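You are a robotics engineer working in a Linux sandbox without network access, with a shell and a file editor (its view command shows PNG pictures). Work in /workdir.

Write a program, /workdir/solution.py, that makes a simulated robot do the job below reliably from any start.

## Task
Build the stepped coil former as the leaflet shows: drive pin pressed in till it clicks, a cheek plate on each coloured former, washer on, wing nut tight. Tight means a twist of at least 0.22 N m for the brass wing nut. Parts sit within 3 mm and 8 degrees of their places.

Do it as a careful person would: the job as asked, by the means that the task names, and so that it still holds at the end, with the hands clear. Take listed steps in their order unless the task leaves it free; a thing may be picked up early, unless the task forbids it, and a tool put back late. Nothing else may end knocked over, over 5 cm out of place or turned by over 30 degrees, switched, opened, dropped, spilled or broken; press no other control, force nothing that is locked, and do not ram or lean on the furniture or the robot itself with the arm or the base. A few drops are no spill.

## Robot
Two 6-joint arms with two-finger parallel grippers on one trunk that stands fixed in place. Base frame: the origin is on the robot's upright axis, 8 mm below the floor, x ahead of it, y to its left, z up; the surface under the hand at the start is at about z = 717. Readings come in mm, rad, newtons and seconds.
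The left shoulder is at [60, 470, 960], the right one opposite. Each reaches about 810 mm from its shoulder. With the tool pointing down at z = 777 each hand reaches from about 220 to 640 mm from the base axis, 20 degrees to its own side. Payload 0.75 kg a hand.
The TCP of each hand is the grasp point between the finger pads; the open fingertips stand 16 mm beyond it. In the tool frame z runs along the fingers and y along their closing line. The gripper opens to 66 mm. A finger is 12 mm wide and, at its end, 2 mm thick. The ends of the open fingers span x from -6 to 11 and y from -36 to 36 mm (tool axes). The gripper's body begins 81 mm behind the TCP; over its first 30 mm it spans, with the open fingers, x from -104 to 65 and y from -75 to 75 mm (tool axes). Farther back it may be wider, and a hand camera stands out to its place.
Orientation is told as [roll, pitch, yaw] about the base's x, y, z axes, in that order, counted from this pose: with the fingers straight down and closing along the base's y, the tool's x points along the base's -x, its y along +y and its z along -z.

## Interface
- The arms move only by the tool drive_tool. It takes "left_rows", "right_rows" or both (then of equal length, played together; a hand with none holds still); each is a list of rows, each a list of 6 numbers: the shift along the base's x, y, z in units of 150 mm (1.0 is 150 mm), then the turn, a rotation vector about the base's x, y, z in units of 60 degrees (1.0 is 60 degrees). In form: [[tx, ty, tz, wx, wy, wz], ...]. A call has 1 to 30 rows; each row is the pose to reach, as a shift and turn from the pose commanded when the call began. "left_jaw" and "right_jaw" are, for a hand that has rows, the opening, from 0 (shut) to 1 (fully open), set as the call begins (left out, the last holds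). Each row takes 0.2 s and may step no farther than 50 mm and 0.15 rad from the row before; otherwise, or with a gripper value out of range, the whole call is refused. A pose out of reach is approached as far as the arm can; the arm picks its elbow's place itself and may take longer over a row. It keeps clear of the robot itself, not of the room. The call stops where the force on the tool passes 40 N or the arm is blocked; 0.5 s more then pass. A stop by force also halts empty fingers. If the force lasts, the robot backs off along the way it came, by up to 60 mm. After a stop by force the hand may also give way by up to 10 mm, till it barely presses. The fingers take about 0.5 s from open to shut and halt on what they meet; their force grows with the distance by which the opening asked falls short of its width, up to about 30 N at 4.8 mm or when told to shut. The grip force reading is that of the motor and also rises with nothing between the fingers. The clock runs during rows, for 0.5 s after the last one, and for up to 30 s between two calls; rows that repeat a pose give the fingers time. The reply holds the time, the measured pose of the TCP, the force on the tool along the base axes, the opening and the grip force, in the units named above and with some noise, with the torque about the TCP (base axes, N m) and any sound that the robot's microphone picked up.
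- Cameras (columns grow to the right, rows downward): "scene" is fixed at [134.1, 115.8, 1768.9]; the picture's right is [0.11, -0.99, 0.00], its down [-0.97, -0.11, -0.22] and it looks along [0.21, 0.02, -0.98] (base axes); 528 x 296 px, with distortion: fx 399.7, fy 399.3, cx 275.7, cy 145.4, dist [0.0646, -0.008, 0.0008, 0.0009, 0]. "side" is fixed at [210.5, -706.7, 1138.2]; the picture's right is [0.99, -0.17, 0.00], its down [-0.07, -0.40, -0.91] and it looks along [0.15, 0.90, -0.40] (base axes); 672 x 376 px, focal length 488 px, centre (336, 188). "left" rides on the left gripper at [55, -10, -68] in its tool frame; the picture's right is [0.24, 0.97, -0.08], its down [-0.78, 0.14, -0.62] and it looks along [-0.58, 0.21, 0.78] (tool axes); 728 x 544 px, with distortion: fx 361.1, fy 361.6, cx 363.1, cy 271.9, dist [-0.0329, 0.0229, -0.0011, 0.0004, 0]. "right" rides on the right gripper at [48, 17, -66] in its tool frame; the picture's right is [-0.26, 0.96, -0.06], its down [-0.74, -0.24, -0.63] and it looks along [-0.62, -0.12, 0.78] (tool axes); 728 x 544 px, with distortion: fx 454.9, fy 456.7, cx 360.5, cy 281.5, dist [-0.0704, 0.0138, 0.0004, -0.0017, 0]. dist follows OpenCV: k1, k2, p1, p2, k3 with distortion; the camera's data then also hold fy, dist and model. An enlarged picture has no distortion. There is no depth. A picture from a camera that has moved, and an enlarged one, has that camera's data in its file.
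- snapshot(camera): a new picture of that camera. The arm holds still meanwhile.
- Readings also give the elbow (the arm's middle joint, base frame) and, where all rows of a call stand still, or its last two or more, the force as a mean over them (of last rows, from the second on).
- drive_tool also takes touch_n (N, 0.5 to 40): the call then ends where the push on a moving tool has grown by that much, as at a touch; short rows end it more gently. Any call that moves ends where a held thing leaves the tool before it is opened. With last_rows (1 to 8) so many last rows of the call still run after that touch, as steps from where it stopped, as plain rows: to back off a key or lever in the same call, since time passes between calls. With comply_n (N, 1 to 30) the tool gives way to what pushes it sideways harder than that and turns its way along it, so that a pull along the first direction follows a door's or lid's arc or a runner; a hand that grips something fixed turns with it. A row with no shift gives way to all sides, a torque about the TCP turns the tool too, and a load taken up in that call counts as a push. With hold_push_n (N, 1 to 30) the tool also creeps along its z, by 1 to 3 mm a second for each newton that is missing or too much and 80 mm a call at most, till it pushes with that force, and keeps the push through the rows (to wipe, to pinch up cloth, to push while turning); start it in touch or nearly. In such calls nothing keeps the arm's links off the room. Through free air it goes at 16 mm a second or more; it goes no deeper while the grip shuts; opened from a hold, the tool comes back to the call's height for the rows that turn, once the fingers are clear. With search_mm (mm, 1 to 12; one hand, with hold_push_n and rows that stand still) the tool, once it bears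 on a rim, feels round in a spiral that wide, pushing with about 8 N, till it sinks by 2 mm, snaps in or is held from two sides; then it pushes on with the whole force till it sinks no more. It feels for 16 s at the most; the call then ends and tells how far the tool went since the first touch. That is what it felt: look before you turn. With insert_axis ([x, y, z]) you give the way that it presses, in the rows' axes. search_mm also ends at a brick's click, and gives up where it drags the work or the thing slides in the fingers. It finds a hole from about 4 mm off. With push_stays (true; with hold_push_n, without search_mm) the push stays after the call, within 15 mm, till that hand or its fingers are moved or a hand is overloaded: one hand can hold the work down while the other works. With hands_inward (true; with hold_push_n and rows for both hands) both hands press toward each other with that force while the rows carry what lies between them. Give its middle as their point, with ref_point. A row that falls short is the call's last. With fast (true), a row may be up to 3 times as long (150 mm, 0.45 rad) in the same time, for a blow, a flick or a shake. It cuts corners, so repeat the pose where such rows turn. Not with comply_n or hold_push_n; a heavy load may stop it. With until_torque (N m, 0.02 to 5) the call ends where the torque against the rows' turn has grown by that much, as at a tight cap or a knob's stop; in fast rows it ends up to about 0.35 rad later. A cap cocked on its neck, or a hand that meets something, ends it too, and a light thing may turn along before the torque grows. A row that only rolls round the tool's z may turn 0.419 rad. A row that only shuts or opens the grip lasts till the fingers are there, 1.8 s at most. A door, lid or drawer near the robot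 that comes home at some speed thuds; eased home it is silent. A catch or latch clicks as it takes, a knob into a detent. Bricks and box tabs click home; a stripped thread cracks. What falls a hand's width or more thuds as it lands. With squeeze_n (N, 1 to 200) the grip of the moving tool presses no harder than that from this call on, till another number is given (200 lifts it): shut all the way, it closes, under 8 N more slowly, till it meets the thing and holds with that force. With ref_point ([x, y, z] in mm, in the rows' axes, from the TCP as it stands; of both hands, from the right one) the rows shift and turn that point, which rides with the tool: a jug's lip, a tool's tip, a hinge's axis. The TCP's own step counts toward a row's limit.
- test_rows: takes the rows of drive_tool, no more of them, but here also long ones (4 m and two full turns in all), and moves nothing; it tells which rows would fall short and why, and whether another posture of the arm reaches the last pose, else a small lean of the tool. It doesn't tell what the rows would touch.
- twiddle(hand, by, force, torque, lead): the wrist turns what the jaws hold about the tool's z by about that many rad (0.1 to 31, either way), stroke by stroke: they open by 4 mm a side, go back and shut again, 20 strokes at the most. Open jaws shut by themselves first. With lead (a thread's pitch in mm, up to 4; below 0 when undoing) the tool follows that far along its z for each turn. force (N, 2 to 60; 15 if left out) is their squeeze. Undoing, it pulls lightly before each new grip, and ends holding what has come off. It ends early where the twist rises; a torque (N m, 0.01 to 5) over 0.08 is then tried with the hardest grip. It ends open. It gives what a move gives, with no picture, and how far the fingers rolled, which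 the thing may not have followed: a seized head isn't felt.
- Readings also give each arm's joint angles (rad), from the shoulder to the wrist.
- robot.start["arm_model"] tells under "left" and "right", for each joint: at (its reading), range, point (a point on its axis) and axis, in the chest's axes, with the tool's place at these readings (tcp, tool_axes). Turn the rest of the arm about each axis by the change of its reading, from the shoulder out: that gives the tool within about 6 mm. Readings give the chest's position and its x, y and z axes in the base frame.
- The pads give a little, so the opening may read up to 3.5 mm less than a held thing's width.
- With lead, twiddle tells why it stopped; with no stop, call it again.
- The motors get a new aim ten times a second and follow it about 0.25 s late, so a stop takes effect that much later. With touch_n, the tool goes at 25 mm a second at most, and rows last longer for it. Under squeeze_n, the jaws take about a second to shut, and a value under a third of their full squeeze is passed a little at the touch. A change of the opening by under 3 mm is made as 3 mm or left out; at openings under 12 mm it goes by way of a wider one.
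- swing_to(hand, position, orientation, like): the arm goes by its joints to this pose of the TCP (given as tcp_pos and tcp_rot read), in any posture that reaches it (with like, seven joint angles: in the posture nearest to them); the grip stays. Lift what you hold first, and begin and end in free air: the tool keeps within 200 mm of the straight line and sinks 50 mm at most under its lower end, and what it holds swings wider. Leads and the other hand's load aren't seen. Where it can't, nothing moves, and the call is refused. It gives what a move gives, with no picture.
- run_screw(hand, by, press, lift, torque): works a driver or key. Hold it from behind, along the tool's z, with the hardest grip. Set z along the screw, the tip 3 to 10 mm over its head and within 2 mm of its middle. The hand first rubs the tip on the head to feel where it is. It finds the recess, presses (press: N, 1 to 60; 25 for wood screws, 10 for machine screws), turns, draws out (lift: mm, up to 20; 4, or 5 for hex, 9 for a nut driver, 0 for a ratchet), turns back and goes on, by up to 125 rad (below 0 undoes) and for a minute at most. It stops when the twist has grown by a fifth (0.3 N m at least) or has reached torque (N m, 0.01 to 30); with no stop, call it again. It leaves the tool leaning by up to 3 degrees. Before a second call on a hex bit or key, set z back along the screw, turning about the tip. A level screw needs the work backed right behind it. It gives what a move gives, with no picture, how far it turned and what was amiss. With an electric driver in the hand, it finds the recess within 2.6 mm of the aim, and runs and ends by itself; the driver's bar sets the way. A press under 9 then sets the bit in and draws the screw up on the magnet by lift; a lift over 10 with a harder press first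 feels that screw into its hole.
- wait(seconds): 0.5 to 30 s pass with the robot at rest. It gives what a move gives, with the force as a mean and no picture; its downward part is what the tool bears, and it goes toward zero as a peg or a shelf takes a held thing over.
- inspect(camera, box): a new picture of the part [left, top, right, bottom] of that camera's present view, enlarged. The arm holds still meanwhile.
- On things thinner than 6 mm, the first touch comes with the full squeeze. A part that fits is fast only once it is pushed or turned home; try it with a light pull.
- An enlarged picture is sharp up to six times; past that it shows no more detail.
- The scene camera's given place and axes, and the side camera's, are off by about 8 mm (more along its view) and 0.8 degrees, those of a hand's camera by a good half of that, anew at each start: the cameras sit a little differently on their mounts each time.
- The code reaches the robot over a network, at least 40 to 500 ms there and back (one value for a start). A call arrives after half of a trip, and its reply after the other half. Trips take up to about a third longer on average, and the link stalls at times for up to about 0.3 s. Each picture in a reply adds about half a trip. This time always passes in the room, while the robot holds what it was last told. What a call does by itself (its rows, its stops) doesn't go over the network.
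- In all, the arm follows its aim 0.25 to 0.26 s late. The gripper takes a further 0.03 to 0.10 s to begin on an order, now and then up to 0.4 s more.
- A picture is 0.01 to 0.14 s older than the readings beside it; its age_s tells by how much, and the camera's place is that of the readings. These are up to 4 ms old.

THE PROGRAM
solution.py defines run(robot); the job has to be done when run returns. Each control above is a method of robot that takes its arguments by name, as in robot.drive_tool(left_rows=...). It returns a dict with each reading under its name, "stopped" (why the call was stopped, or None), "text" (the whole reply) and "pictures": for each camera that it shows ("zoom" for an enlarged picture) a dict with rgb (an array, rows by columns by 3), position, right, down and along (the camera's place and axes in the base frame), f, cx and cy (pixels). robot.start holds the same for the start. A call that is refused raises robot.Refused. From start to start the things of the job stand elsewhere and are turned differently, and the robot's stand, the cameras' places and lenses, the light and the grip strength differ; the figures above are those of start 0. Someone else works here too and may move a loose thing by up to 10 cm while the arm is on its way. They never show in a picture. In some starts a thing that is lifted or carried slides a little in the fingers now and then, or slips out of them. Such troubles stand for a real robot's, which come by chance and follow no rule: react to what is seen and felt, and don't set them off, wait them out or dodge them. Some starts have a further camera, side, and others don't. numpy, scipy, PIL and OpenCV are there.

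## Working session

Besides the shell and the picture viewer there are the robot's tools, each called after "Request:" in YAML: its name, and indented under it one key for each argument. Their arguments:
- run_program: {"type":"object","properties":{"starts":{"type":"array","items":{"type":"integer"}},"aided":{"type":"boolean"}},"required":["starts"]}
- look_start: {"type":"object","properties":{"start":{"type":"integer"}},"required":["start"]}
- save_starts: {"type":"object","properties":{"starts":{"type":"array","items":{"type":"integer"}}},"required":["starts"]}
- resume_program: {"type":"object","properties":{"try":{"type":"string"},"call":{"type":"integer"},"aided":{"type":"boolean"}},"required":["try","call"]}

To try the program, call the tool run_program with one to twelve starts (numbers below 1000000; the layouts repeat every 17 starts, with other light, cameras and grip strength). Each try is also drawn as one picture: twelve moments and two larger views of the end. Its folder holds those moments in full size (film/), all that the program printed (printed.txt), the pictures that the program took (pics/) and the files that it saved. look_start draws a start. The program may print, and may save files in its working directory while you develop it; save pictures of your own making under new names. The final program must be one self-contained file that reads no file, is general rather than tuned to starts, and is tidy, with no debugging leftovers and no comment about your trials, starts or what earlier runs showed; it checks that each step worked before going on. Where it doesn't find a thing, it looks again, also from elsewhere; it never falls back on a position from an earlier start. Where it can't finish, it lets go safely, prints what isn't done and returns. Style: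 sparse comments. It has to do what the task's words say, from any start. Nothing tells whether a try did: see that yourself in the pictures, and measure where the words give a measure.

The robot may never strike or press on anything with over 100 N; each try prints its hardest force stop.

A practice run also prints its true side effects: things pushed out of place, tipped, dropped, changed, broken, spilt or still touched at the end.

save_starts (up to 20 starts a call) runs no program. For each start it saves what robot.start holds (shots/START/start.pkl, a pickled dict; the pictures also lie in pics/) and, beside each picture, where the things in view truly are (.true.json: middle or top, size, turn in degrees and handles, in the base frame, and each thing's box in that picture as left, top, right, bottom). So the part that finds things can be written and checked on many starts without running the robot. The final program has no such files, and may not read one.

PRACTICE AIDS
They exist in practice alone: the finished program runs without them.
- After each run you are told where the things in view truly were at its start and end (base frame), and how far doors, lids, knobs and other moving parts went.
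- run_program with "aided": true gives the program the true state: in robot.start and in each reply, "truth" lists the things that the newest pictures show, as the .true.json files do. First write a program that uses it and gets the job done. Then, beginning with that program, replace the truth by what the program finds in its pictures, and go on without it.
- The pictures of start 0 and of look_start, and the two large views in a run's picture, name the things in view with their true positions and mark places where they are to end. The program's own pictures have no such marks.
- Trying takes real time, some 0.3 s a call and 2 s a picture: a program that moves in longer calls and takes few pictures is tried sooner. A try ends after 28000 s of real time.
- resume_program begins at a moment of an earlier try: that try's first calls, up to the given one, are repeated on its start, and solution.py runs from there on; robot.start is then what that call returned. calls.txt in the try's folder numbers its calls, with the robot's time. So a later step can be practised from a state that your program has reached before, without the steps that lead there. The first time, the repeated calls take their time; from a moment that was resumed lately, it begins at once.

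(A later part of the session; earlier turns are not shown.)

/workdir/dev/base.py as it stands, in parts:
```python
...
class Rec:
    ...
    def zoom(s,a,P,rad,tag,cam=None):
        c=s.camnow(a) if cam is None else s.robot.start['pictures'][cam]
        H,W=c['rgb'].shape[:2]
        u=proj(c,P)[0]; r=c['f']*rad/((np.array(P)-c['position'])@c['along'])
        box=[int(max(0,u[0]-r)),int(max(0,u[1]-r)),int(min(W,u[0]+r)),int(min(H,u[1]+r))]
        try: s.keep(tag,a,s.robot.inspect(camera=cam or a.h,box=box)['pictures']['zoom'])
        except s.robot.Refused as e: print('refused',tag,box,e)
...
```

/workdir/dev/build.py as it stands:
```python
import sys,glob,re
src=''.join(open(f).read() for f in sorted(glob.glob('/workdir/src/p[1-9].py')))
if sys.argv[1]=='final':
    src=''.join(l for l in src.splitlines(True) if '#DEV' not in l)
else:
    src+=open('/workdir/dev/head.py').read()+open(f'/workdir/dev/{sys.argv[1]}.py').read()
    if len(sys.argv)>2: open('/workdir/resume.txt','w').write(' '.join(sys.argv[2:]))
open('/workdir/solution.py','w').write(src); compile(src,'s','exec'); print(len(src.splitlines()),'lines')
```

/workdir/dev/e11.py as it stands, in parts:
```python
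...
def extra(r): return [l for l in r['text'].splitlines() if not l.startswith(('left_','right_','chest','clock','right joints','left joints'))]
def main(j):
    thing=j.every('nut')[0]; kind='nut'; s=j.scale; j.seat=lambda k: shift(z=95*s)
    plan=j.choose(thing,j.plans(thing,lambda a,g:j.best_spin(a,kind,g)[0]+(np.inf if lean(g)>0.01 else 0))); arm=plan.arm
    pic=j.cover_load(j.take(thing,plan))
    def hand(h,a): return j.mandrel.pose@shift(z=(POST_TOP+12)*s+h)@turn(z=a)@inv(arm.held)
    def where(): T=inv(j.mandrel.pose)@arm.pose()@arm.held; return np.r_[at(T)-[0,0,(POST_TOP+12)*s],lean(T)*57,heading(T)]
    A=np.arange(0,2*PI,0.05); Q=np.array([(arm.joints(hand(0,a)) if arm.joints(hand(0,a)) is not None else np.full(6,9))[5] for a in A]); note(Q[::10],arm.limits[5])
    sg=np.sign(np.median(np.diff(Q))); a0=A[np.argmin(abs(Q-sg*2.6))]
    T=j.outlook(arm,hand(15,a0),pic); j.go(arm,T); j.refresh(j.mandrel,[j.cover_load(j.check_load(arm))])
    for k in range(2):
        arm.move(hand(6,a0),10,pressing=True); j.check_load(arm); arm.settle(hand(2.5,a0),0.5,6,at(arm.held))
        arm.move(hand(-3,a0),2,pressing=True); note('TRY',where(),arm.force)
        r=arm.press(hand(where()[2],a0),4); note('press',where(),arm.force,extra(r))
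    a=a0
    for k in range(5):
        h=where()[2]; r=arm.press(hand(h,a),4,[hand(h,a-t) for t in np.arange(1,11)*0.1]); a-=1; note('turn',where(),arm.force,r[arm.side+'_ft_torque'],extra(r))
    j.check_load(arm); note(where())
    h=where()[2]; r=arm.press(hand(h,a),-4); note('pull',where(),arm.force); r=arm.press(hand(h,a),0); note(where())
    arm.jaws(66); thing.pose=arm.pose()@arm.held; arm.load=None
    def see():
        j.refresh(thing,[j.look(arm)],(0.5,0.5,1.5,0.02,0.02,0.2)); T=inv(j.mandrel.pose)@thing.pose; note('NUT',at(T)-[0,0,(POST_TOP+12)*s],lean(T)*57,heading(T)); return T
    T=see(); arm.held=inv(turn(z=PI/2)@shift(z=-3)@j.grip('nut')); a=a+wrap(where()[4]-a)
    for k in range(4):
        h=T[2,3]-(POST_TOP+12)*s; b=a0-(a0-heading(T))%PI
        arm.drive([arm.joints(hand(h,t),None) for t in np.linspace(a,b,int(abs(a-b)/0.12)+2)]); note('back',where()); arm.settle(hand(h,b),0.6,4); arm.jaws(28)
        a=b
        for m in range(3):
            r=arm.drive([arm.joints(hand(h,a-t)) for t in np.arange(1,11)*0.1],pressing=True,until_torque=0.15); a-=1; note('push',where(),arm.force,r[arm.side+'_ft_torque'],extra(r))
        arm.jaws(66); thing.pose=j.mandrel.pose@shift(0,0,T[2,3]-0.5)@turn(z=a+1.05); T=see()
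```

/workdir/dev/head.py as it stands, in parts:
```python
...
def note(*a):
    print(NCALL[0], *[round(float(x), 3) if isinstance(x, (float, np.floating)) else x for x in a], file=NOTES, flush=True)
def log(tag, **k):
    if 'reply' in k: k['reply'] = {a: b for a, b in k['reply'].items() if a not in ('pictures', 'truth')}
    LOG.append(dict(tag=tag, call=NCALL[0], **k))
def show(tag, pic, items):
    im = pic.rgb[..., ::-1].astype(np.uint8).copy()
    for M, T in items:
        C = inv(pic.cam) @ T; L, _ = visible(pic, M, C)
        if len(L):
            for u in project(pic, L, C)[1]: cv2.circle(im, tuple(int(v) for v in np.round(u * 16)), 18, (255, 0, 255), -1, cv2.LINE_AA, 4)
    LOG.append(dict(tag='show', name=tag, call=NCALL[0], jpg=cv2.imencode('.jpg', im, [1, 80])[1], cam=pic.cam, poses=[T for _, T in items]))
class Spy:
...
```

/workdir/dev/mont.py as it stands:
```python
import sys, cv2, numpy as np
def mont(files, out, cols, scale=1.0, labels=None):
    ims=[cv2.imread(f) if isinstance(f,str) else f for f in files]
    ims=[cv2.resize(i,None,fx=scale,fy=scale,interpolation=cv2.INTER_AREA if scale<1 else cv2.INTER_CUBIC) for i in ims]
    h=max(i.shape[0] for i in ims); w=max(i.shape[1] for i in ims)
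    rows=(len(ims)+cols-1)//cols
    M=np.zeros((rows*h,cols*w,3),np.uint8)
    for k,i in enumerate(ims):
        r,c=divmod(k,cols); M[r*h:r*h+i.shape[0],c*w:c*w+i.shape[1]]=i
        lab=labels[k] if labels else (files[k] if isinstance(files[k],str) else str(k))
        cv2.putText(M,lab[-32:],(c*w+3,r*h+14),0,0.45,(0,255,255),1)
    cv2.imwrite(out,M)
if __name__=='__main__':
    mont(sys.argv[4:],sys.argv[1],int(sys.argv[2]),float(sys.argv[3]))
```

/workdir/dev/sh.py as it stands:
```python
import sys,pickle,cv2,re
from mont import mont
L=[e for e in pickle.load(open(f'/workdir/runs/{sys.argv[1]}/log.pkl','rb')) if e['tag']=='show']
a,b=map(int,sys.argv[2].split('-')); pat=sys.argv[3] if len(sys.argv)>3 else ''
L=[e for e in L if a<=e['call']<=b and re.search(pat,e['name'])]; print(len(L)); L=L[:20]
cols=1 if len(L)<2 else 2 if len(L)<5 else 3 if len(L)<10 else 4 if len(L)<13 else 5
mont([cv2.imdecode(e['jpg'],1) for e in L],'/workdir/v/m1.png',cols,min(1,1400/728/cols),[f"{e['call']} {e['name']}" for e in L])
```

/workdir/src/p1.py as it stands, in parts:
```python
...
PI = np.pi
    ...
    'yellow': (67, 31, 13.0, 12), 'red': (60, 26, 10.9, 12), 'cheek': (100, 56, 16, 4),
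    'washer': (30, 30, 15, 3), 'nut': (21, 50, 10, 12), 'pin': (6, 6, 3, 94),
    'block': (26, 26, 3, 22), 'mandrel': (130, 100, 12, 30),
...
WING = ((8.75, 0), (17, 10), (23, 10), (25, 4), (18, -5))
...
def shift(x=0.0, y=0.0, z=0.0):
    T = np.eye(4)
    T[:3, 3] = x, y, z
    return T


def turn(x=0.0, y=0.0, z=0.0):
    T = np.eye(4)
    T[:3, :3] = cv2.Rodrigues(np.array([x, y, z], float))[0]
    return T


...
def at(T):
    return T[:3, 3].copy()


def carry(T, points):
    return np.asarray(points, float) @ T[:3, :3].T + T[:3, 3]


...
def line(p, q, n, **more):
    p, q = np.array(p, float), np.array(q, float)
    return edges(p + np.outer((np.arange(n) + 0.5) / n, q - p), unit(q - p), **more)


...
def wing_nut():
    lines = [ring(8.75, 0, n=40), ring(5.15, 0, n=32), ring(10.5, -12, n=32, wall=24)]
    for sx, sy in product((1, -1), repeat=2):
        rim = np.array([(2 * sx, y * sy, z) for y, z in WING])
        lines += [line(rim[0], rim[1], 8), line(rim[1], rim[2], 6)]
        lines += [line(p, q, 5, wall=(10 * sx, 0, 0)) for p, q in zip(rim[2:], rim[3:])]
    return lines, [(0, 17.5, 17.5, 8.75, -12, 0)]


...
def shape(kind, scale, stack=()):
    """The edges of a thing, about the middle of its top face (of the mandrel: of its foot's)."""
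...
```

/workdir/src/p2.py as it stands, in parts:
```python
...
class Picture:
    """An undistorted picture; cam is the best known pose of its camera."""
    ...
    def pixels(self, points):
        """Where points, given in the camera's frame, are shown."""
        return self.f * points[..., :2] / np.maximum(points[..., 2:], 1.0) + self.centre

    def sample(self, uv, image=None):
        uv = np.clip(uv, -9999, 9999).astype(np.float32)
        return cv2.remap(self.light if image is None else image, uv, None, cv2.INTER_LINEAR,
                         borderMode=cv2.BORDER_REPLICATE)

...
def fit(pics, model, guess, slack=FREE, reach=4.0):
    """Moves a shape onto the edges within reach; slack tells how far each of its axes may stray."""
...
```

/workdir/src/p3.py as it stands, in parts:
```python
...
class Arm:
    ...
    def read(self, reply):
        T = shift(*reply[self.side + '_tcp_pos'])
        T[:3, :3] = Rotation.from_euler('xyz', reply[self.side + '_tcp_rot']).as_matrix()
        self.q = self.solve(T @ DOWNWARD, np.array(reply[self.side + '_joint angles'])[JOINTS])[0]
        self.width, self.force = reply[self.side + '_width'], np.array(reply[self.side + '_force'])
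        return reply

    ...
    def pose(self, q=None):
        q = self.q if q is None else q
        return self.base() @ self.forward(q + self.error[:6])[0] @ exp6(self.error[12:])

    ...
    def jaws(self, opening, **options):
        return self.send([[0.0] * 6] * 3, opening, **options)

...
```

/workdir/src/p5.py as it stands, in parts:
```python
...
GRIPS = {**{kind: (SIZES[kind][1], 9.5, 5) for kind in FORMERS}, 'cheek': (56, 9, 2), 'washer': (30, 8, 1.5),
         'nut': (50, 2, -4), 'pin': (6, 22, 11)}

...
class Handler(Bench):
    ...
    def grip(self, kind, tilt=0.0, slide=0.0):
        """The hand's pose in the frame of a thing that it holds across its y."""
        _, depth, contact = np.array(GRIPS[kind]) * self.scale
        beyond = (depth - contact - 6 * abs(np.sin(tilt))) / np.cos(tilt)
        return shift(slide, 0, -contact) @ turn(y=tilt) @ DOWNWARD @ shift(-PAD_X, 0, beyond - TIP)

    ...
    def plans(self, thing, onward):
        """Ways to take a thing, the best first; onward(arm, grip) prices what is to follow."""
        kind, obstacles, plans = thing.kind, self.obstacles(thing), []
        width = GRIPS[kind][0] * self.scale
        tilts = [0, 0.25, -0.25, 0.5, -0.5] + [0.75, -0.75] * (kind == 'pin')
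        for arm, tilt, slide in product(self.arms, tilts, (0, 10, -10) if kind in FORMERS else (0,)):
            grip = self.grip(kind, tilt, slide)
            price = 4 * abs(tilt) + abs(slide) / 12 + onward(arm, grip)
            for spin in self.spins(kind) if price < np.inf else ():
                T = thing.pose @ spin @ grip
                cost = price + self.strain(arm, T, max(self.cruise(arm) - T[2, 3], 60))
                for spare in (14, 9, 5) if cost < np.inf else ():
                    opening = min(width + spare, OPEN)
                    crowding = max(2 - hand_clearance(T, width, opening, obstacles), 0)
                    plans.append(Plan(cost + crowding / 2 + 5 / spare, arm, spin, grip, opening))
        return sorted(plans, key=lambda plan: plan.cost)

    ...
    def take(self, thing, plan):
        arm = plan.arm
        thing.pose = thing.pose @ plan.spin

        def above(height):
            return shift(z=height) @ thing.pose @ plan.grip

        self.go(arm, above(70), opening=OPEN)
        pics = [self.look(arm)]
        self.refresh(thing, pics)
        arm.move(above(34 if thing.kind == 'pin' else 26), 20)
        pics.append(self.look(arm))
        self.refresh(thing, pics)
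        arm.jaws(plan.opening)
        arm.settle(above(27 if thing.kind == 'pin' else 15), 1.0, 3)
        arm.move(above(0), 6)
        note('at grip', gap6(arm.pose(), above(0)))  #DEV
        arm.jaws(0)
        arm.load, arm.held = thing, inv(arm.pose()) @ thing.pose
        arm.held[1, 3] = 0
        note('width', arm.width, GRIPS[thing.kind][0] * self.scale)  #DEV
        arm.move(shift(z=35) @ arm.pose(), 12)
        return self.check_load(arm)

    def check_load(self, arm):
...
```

```bash
cd /workdir && R=$(ls -d runs/* | tail -1); echo $R; grep -v -e settle $R/notes.txt | cut -c1-200 | head -230; cd dev; python3 sh.py $(basename $R) 47-300
```

```text
runs/026_start6
47 plan nut 2.083 right tilt 0.0 53.955 0
51 refresh nut 0.465 1.0 [-0.87  0.17  1.83 -0.03 -0.02  0.74]
53 refresh nut 0.478 1.0 [-0.61  0.05  0.56 -0.02 -0.02  0.51]
57 at grip [ 0.18 -0.27  0.19 -0.    0.    0.  ]
58 STOPPED stopped in row 3 (right hand): the force on the tool passed its limit at 40 N (the readings are from after the stop); the commanded pose is now the measured one
58 width 0.0 48.955
60 held nut 0.37 0.167 [ 9.93 -0.35  0.89 -0.02  7.27  0.12] w 0.0
60 [ 9.    2.26  1.78  1.29  0.78  0.24 -0.31 -0.85 -1.36 -1.85  9.    9.    9.  ] [-3.05  3.05]
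65 held nut 0.818 0.068 [  4.38  -0.23   2.72   0.14 -17.81   0.04] w 0.0
65 refresh mandrel 0.963 0.921 [-0.09  0.16  0.22 -0.03  0.09  0.06]
67 held nut 0.625 0.1 [-0.24 -0.16 -4.24  0.06 -2.35  0.76] w 0.0
71 TRY [ 0.24 -0.92 -1.75  0.13 -1.33] [0.9 1.1 2.4]
72 press [ 5.13 -2.88 -9.75  1.51 -1.33] [-1.4 -4.6  1. ] ['stops so far: 1, the hardest at 40 N']
74 held nut 0.846 0.082 [  3.8   -0.22  -3.15  -0.31 -11.01   1.77] w 0.0
78 TRY [ 1.11 -0.48 -3.18  0.33 -1.33] [-0.2 -2.6  1.6]
79 press [  2.8   -1.87 -10.03   1.    -1.34] [-1.1 -2.2  1.8] ['stops so far: 1, the hardest at 40 N']
80 turn [  2.39  -0.13 -16.67   1.93  -2.23] [ -5.4 -11.9   0.5] [0.04, -0.04, 0.09] ['stops so far: 1, the hardest at 40 N']
80 Traceback (most recent call last):
  File "solution.py", line 1051, in run
    main(restore(robot, Job) if robot.start.get('clock', 1) > 0 else Job(robot))
    ~~~~^^^^^^^^^^^^^^^^^^^^^^^^^^^^^^^^^^^^^^^^^^^^^^^^^^^^^^^^^^^^^^^^^^^^^^^^
  File "solution.py", line 1073, in main
    h=where()[2]; r=arm.press(hand(h,a),4,[hand(h,a-t) for t in np.arange(1,11)*0.1]); a-=1; note('turn',where(),arm.force,r[arm.side+'_ft_torque'],extra(r))
                    ~~~~~~~~~^^^^^^^^^^^^^^^^^^^^^^^^^^^^^^^^^^^^^^^^^^^^^^^^^^^^^^^^
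  File "solution.py", line 577, in press
    path, windup = self.way(goal, 3), self.windup(force)
                   ~~~~~~~~^^^^^^^^^
  File "solution.py", line 513, in way
    raise Trouble(f'the {self.side} hand cannot reach {at(goal).round()}')
<run_path>.Trouble: the right hand cannot reach [354.  14. 852.]

80 END t 194.3 cpu 5.383
7
```

View /workdir/v/m1.png

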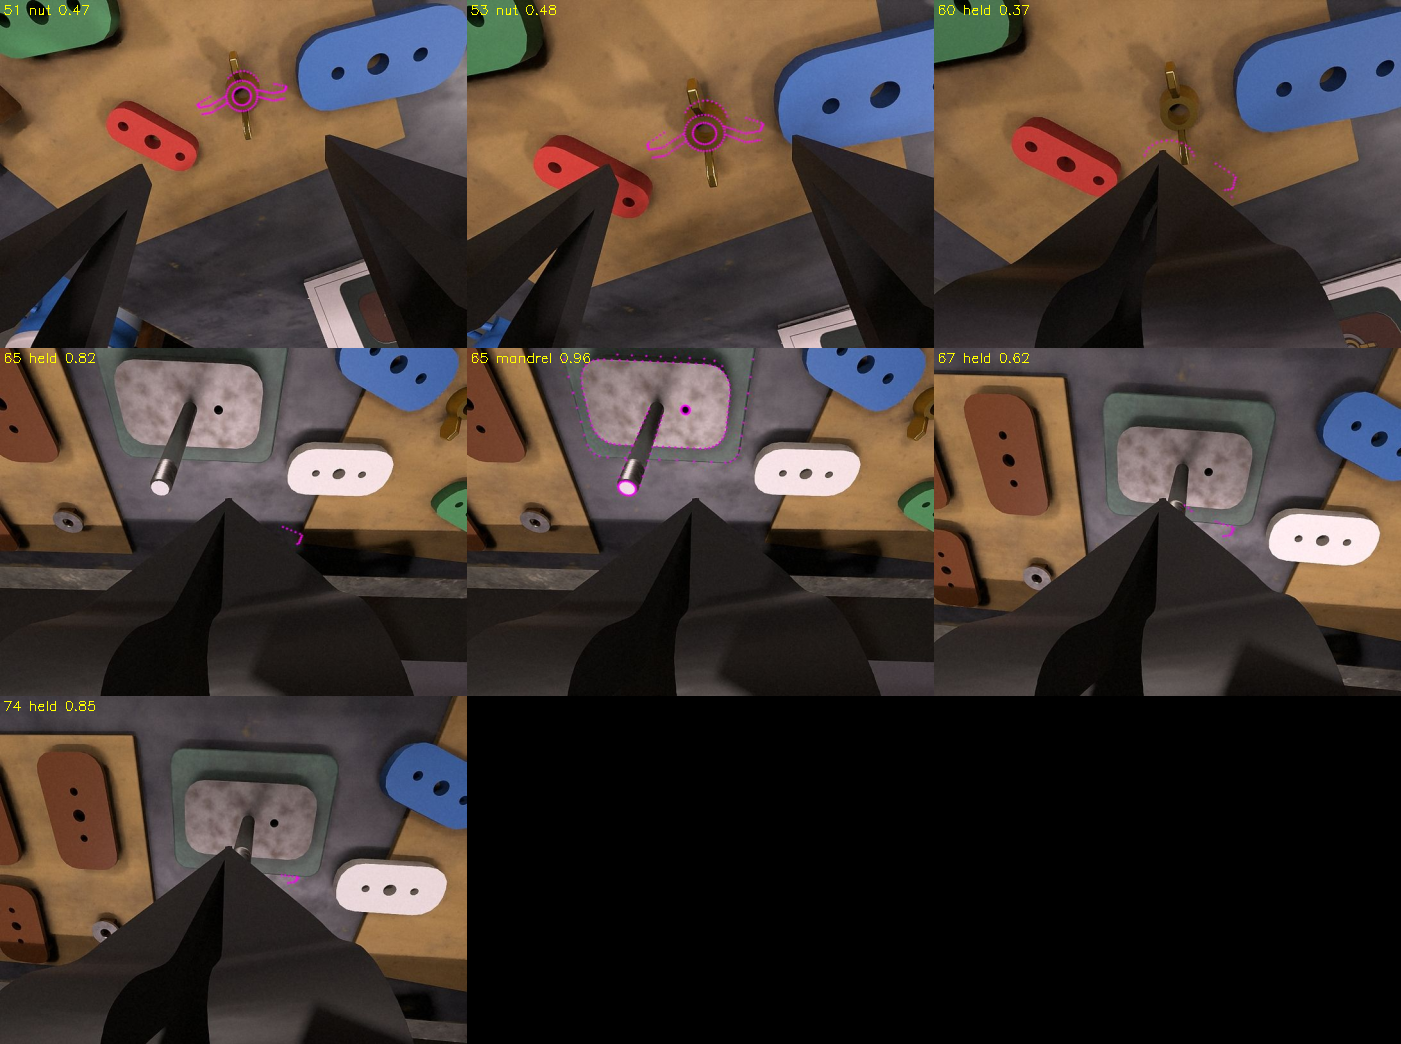

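```bash
cd /workdir && sed -i "s/kind='nut'; s=j.scale;/kind='nut'; thing.pose=thing.pose@turn(z=PI\/2); s=j.scale;/" dev/e11.py && sed -i 's/for spare in (14, 9, 5) if cost/for spare in (14, 10, 7) if cost/' src/p5.py && python3 dev/build.py e11 008_start6 46
```

```text
1086 lines
```

Request:
resume_program:
  try: "008_start6"
  call: 46

```text
start 6: the program ran to its end; ended at 196 s after 37 calls; force stops 0; side effects: former foot is still touched; former nut is still touched; picture: runs/027_start6/film.png
truly, at the start (base frame, mm): mandrel foot middle [357.0, 19.0, 771.0], turned -92.0 degrees; white former middle [299.0, -100.0, 724.0], turned 89.0 degrees; brown cheek plate middle [360.0, 350.0, 728.0], turned -1.0 degrees; blue former middle [382.0, -117.0, 724.0], turned -115.0 degrees; brown cheek plate middle [358.0, 256.0, 728.0], turned -1.0 degrees; green former middle [258.0, -235.0, 724.0], turned -119.0 degrees; brown cheek plate middle [357.0, 162.0, 728.0], turned -1.0 degrees; yellow former middle [267.0, -380.0, 721.0], turned -90.0 degrees; brown cheek plate middle [240.0, 349.0, 728.0], turned -14.0 degrees; red former middle [341.0, -245.0, 724.0], turned -161.0 degrees; brown cheek plate middle [240.0, 261.0, 728.0], turned 175.0 degrees; wide washer middle [236.0, 163.0, 727.0], turned -92.0 degrees; drive pin middle [235.0, -319.0, 764.0], turned 154.0 degrees; brass wing nut middle [352.0, -182.0, 729.0], turned -27.0 degrees; former board middle [302.0, -231.0, 725.0], turned -98.0 degrees; coil former leaflet middle [650.0, -46.0, 844.0], turned -91.0 degrees
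truly, at the end (base frame, mm): mandrel foot middle [357.0, 19.0, 771.0], turned -93.0 degrees; white former middle [299.0, -100.0, 724.0], turned 89.0 degrees; brown cheek plate middle [360.0, 350.0, 728.0], turned -1.0 degrees; blue former middle [382.0, -117.0, 724.0], turned -115.0 degrees; brown cheek plate middle [358.0, 256.0, 728.0], turned -1.0 degrees; green former middle [258.0, -235.0, 724.0], turned -119.0 degrees; brown cheek plate middle [357.0, 162.0, 728.0], turned -1.0 degrees; yellow former middle [267.0, -380.0, 721.0], turned -90.0 degrees; brown cheek plate middle [240.0, 349.0, 728.0], turned -14.0 degrees; red former middle [341.0, -245.0, 724.0], turned -161.0 degrees; brown cheek plate middle [240.0, 261.0, 728.0], turned 175.0 degrees; wide washer middle [236.0, 163.0, 727.0], turned -92.0 degrees; drive pin middle [235.0, -320.0, 764.0], turned 154.0 degrees; brass wing nut middle [363.0, 11.0, 838.0], turned -55.0 degrees; cheek board middle [298.0, 257.0, 718.0], turned -91.0 degrees; former board middle [302.0, -231.0, 725.0], turned -98.0 degrees

  File "solution.py", line 1073, in main
    h=where()[2]; r=arm.press(hand(h,a),4,[hand(h,a-t) for t in np.arange(1,11)*0.1]); a-=1; note('turn',where(),arm.force,r[arm.side+'_ft_torque'],extra(r))
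                    ~~~~~~~~~^^^^^^^^^^^^^^^^^^^^^^^^^^^^^^^^^^^^^^^^^^^^^^^^^^^^^^^^
  File "solution.py", line 577, in press
    path, windup = self.way(goal, 3), self.windup(force)
                   ~~~~~~~~^^^^^^^^^
  File "solution.py", line 513, in way
    raise Trouble(f'the {self.side} hand cannot reach {at(goal).round()}')
<run_path>.Trouble: the right hand cannot reach [355.  20. 851.]
```

```bash
cd /workdir && R=$(ls -d runs/* | tail -1); echo $R; grep -v -e settle $R/notes.txt | cut -c1-200 | head -230; cd dev; python3 sh.py $(basename $R) 47-300
```

```text
runs/027_start6
47 plan nut 1.25 right tilt 0.0 62.955 0
50 refresh nut 0.843 1.0 [-0.36 -0.87  1.7   0.03 -0.03  0.49]
52 refresh nut 0.806 1.0 [-0.09  0.02 -0.07  0.05 -0.04  0.09]
55 at grip [ 0.06 -0.45  0.26 -0.   -0.   -0.  ]
56 width 47.5 48.955
58 held nut 0.797 0.857 [ 0.16  0.48 -0.44  2.77 -1.25 -0.78] w 47.3
58 [ 2.68  2.19  1.7   1.21  0.72  0.23 -0.26 -0.76 -1.26 -1.77 -2.29 -2.81  2.97] [-3.05  3.05]
62 held nut 0.698 0.863 [-0.1   0.26 -1.37  3.21  0.15 -2.5 ] w 46.4
62 refresh mandrel 0.981 0.809 [ 0.27  0.03  0.36 -0.03  0.08 -0.09]
64 held nut 0.787 0.876 [ 0.27 -0.1  -0.47  2.62 -0.2   1.47] w 46.4
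68 TRY [-0.21 -0.51  0.09  0.16 -0.98] [-2.1 -3.5  4.4]
69 press [-0.64 -0.3   0.08  0.16 -0.98] [1.  3.1 7. ] []
71 held nut 0.82 0.863 [-0.66  0.33  0.87  3.09  2.91  0.15] w 46.0
78 STOPPED stopped in row 6 (right hand): the held thing left the tool; the commanded pose is now the measured one
78 TRY [-0.68 -0.39 -1.08  0.35 -0.98] [-0.8 -0.8  2.6]
79 press [-2.05 -5.79 -6.72  0.45 -0.97] [1.9 5.9 4.4] []
80 turn [-6.8  -4.68 -7.08  1.21 -1.97] [ 6.6 14.  -0.6] [0.05, 0.03, 0.12] []
81 turn [  1.27   2.88 -10.03   3.01  -2.98] [-1.7 -6.   2. ] [0.17, -0.08, 0.09] []
82 turn [ 2.35  1.47 -9.89  3.69  2.3 ] [-3.3 -8.6  5.2] [-0.01, -0.03, 0.08] []
83 turn [ 0.6   1.84 -9.17  3.11  2.2 ] [-0.3 -2.7  6.3] [0.08, 0.02, 0.09] []
83 Traceback (most recent call last):
  File "solution.py", line 1051, in run
    main(restore(robot, Job) if robot.start.get('clock', 1) > 0 else Job(robot))
    ~~~~^^^^^^^^^^^^^^^^^^^^^^^^^^^^^^^^^^^^^^^^^^^^^^^^^^^^^^^^^^^^^^^^^^^^^^^^
  File "solution.py", line 1073, in main
    h=where()[2]; r=arm.press(hand(h,a),4,[hand(h,a-t) for t in np.arange(1,11)*0.1]); a-=1; note('turn',where(),arm.force,r[arm.side+'_ft_torque'],extra(r))
                    ~~~~~~~~~^^^^^^^^^^^^^^^^^^^^^^^^^^^^^^^^^^^^^^^^^^^^^^^^^^^^^^^^
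  File "solution.py", line 577, in press
    path, windup = self.way(goal, 3), self.windup(force)
                   ~~~~~~~~^^^^^^^^^
  File "solution.py", line 513, in way
    raise Trouble(f'the {self.side} hand cannot reach {at(goal).round()}')
<run_path>.Trouble: the right hand cannot reach [355.  20. 851.]

83 END t 195.4 cpu 5.09
7
```

```bash
cd /workdir/dev && ls ../runs/027_start6/pics | tail -16 && cat > u9.py <<'EOF'
from lib import *
fs=sorted(glob.glob('/workdir/runs/027_start6/pics/*.png'))[-6:]+sorted(glob.glob('/workdir/runs/025_start6/pics/*.png'))[-5:-3]
ims=[cv2.resize(cv2.imread(f)[150:390,220:540],None,fx=2.1,fy=2.1,interpolation=cv2.INTER_CUBIC) for f in fs[2:]]
mont(ims,'/workdir/v/m2.png',2,1,[f[-14:] for f in fs[2:]])
EOF
python3 u9.py
```

```text
062_zoom.json
062_zoom.png
067_zoom.json
067_zoom.png
069_zoom.json
069_zoom.png
076_zoom.json
076_zoom.png
082_zoom.json
082_zoom.png
084_zoom.json
084_zoom.png
092_zoom.json
092_zoom.png
```

View /workdir/v/m2.png

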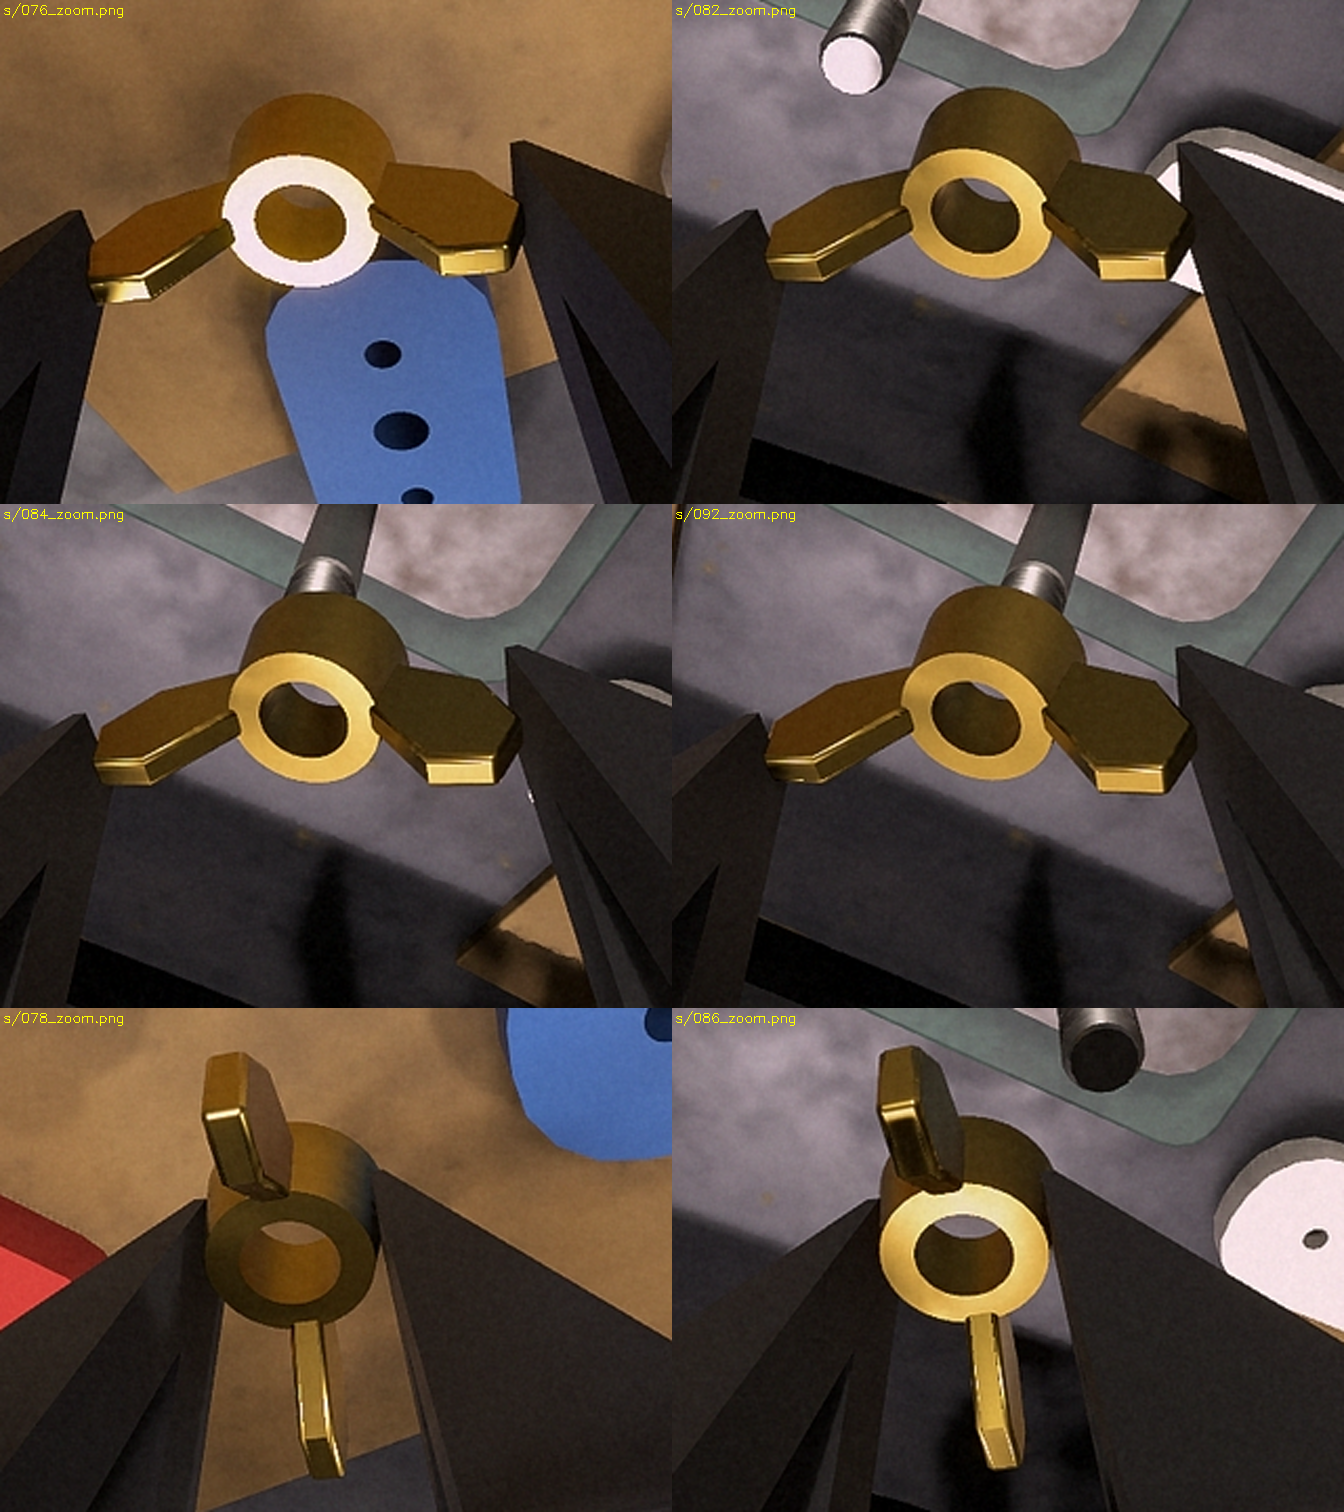

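```bash
cd /workdir && python3 - <<'EOF'
p='src/p1.py'; s=open(p).read()
s=s.replace("rim = np.array([(2 * sx, y * sy, z) for y, z in WING])","rim = np.array([(x * sx, 2 * sy, z) for x, z in WING])").replace("wall=(10 * sx, 0, 0)","wall=(0, 10 * sy, 0)").replace("'nut': (21, 50, 10, 12)","'nut': (50, 21, 10, 12)")
open(p,'w').write(s)
p='src/p5.py'; s=open(p).read()
s=s.replace("'nut': (50, 2, -4)","'nut': (20, 11, 10)").replace("        arm.jaws(0)\n","        arm.jaws(0, squeeze_n=8 if thing.kind == 'nut' else 200)\n")
open(p,'w').write(s)
s=open('dev/e11.py').read()
s=s.replace("thing.pose=thing.pose@turn(z=PI/2); ","").replace("inv(turn(z=PI/2)@shift(z=-3)@j.grip('nut'))","inv(shift(z=6)@j.grip('nut'))")
s=s.replace("""note('turn',where(),arm.force,r[arm.side+'_ft_torque'],extra(r))""","""note('turn',where(),arm.force,r[arm.side+'_ft_torque'],extra(r)); j.check_load(arm); note(where())""")
open('dev/e11.py','w').write(s)
EOF
python3 dev/build.py e11 008_start6 46
```

```text
1086 lines
```

Request:
resume_program:
  try: "008_start6"
  call: 46

```text
start 6: the program ran to its end; ended at 211 s after 41 calls; force stops 0; side effects: former nut is still touched; picture: runs/028_start6/film.png
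truly, at the start (base frame, mm): mandrel foot middle [357.0, 19.0, 771.0], turned -92.0 degrees; white former middle [299.0, -100.0, 724.0], turned 89.0 degrees; brown cheek plate middle [360.0, 350.0, 728.0], turned -1.0 degrees; blue former middle [382.0, -117.0, 724.0], turned -115.0 degrees; brown cheek plate middle [358.0, 256.0, 728.0], turned -1.0 degrees; green former middle [258.0, -235.0, 724.0], turned -119.0 degrees; brown cheek plate middle [357.0, 162.0, 728.0], turned -1.0 degrees; yellow former middle [267.0, -380.0, 721.0], turned -90.0 degrees; brown cheek plate middle [240.0, 349.0, 728.0], turned -14.0 degrees; red former middle [341.0, -245.0, 724.0], turned -161.0 degrees; brown cheek plate middle [240.0, 261.0, 728.0], turned 175.0 degrees; wide washer middle [236.0, 163.0, 727.0], turned -92.0 degrees; drive pin middle [235.0, -319.0, 764.0], turned 154.0 degrees; brass wing nut middle [352.0, -182.0, 729.0], turned -27.0 degrees; former board middle [302.0, -231.0, 725.0], turned -98.0 degrees; coil former leaflet middle [650.0, -46.0, 844.0], turned -91.0 degrees
truly, at the end (base frame, mm): mandrel foot middle [357.0, 19.0, 771.0], turned -92.0 degrees; white former middle [299.0, -100.0, 724.0], turned 89.0 degrees; brown cheek plate middle [360.0, 350.0, 728.0], turned -1.0 degrees; blue former middle [382.0, -117.0, 724.0], turned -115.0 degrees; brown cheek plate middle [358.0, 256.0, 728.0], turned -1.0 degrees; green former middle [258.0, -235.0, 724.0], turned -119.0 degrees; brown cheek plate middle [357.0, 162.0, 728.0], turned -1.0 degrees; yellow former middle [267.0, -380.0, 721.0], turned -90.0 degrees; brown cheek plate middle [240.0, 349.0, 728.0], turned -14.0 degrees; red former middle [341.0, -245.0, 724.0], turned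 -161.0 degrees; brown cheek plate middle [240.0, 261.0, 728.0], turned 175.0 degrees; wide washer middle [236.0, 163.0, 727.0], turned -92.0 degrees; drive pin middle [235.0, -320.0, 764.0], turned 154.0 degrees; brass wing nut middle [357.0, 19.0, 841.0], turned 148.0 degrees; cheek board middle [298.0, 257.0, 718.0], turned -91.0 degrees; former board middle [302.0, -231.0, 725.0], turned -98.0 degrees
in main
    h=where()[2]; r=arm.press(hand(h,a),4,[hand(h,a-t) for t in np.arange(1,11)*0.1]); a-=1; note('turn',where(),arm.force,r[arm.side+'_ft_torque'],extra(r)); j.check_load(arm); note(where())
                    ~~~~~~~~~^^^^^^^^^^^^^^^^^^^^^^^^^^^^^^^^^^^^^^^^^^^^^^^^^^^^^^^^
  File "solution.py", line 577, in press
    path, windup = self.way(goal, 3), self.windup(force)
                   ~~~~~~~~^^^^^^^^^
  File "solution.py", line 513, in way
    raise Trouble(f'the {self.side} hand cannot reach {at(goal).round()}')
<run_path>.Trouble: the right hand cannot reach [350.  27. 851.]
```

```bash
cd /workdir && R=$(ls -d runs/* | tail -1); echo $R; grep -v -e settle $R/notes.txt | cut -c1-200 | head -230; cd dev; python3 sh.py $(basename $R) 47-300
```

```text
runs/028_start6
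47 plan nut 1.147 right tilt 0.0 33.582 0
51 refresh nut 0.864 1.0 [-0.85  0.24  1.77 -0.04 -0.02  0.  ]
53 refresh nut 0.875 1.0 [ 0.27 -0.18 -1.27 -0.03 -0.03  0.07]
58 at grip [ 0.69 -0.25 -0.09 -0.    0.    0.  ]
59 width 19.4 19.582
61 held nut 0.805 0.925 [-0.23  0.2   0.81 -0.43 -0.27 -0.02] w 19.4
61 [ 2.72  2.22  1.71  1.21  0.71  0.22 -0.28 -0.77 -1.27 -1.77 -2.27 -2.77  9.  ] [-3.05  3.05]
67 held nut 0.711 0.925 [-0.02  0.03 -0.07 -0.37 -1.18  0.38] w 19.4
67 refresh mandrel 0.941 0.779 [-0.03  0.01  0.59 -0.03  0.06  0.03]
69 held nut 0.711 0.925 [ 0.05 -0.03 -0.09 -0.16  0.06  0.06] w 19.4
72 TRY [ 0.23 -0.09 -0.87  0.21 -0.93] [ 0.2 -0.5  2.6]
73 press [ 0.45 -0.24 -5.99  0.05 -0.93] [1.3 2.  2.5] []
75 held nut 0.765 0.925 [-1.56  0.25 -3.54  1.62 -0.95  0.23] w 18.6
82 TRY [-0.06  1.04  1.91  0.18 -0.93] [ -5.2 -10.9   5.1]
83 press [ 0.06  0.94  1.91  0.13 -0.93] [2.  1.5 4.9] []
84 turn [ 0.19 -0.52  0.04  2.36 -1.93] [ 0.1 -1.   8.5] [-0.18, 0.05, 0.06] []
85 held nut 0.61 0.901 [-0.75  0.07 -0.32 -1.86 -4.12 -3.13] w 18.1
85 [ 0.53  0.17 -0.26  2.47 -1.99]
86 turn [-1.09 -0.03 -1.18  3.17 -2.63] [3.4 5.6 7. ] [-0.12, 0.0, 0.04] []
87 held nut 0.5 0.898 [-0.71 -0.08  0.4   0.21 -5.1  -2.59] w 18.2
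87 [-0.53  0.38 -0.74  2.03 -2.67]
87 Traceback (most recent call last):
  File "solution.py", line 1051, in run
    main(restore(robot, Job) if robot.start.get('clock', 1) > 0 else Job(robot))
    ~~~~^^^^^^^^^^^^^^^^^^^^^^^^^^^^^^^^^^^^^^^^^^^^^^^^^^^^^^^^^^^^^^^^^^^^^^^^
  File "solution.py", line 1073, in main
    h=where()[2]; r=arm.press(hand(h,a),4,[hand(h,a-t) for t in np.arange(1,11)*0.1]); a-=1; note('turn',where(),arm.force,r[arm.side+'_ft_torque'],extra(r)); j.check_load(arm); note(where())
                    ~~~~~~~~~^^^^^^^^^^^^^^^^^^^^^^^^^^^^^^^^^^^^^^^^^^^^^^^^^^^^^^^^
  File "solution.py", line 577, in press
    path, windup = self.way(goal, 3), self.windup(force)
                   ~~~~~~~~^^^^^^^^^
  File "solution.py", line 513, in way
    raise Trouble(f'the {self.side} hand cannot reach {at(goal).round()}')
<run_path>.Trouble: the right hand cannot reach [350.  27. 851.]

87 END t 210.5 cpu 11.276
9
```

```bash
cd /workdir/dev && cat >> lib.py <<'EOF'
import json
def runpics(run):
    """(entry, Picture) for the shown pictures of a run, matched by content."""
    E=[e for e in pickle.load(open(f'/workdir/runs/{run}/log.pkl','rb')) if e['tag']=='show']
    fs=sorted(glob.glob(f'/workdir/runs/{run}/pics/*zoom.png')); th=np.array([cv2.resize(cv2.imread(f),(48,36),interpolation=cv2.INTER_AREA) for f in fs],float); out=[]
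    for e in E:
        t=cv2.resize(cv2.imdecode(e['jpg'],1),(48,36),interpolation=cv2.INTER_AREA); f=fs[np.argmin(np.median(np.abs(th-t),(1,2,3))+0.1*np.abs(th-t).mean((1,2,3)))]
        d=json.load(open(f[:-3]+'json')); d['rgb']=cv2.imread(f)[...,::-1]; p=Picture(d); p.cam=e['cam']; p.file=f
        if 'clear' in e: p.clear=cv2.imdecode(e['clear'],0)
        out.append((e,p))
    return out
EOF
sed -i "s/cam=pic.cam, poses=/cam=pic.cam, clear=cv2.imencode('.png', pic.clear)[1], poses=/" head.py
cat > u9.py <<'EOF'
from lib import *
s=0.9791
P=[(e,p) for r in('025_start6','027_start6','028_start6') for e,p in runpics(r)]
board=[p for e,p in P if e['name'].startswith('nut')]; T0=[e['poses'][0] for e,p in P if e['name'].startswith('nut')][0]
board+=[p for e,p in runpics('008_start6')[10:20]]
M=shape('nut',s); f=fit(board,M,T0,(3,3,3,.002,.002,.1),2); print(f.quality,at(f.pose))
st=pickle.loads([e for e in pickle.load(open('/workdir/runs/008_start6/log.pkl','rb')) if e['tag']=='state'][0]['st']); print([(t['kind'],t['pose'][2,3].round(2)) for t in st['things']])
held=[(e,p) for e,p in runpics('027_start6') if e['name'].startswith('held')]
ims=[]
for e,p in held[:3]:
    T=e['poses'][0]@turn(z=PI/2); f=fit([p],M,T,(3,3,3,.05,.05,.05),1); T=f.pose; print(f.quality)
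    side=np.sign(carry(inv(T),at(p.cam))[1]); xs=np.arange(-28,28,.04); zs=np.arange(13,-10,-.04); X,Z=np.meshgrid(xs,zs)
    im=p.sample(p.pixels(carry(inv(p.cam)@T,np.dstack([X,0*X+2*side,Z])*s)),p.rgb)[...,::-1].astype(np.uint8).copy()
    im=(255*(im/255.)**0.6).astype(np.uint8)
    for x in range(-25,26,5): cv2.line(im,(int((x+28)*25),0),(int((x+28)*25),600),(255,255,0),1)
    for z in range(-10,11,5): cv2.line(im,(0,int((13-z)*25)),(1400,int((13-z)*25)),(255,255,0),1)
    ims.append(im)
cv2.imwrite('/workdir/v/m2.png',np.vstack(ims[:2]))
EOF
python3 u9.py
```

```text
0.8361386138613861 [ 344.9  -182.54  729.14]
[('white', np.float64(729.44)), ('mandrel', np.float64(738.9)), ('red', np.float64(729.11)), ('green', np.float64(729.42)), ('blue', np.float64(729.18)), ('yellow', np.float64(718.28)), ('cheek', np.float64(729.31)), ('cheek', np.float64(729.24)), ('cheek', np.float64(729.25)), ('cheek', np.float64(729.11)), ('cheek', np.float64(729.12)), ('washer', np.float64(728.06)), ('block', np.float64(739.3)), ('nut', np.float64(729.34)), ('pin', np.float64(807.57))]
0.7391304347826086
0.7391304347826086
0.7329192546583851
```

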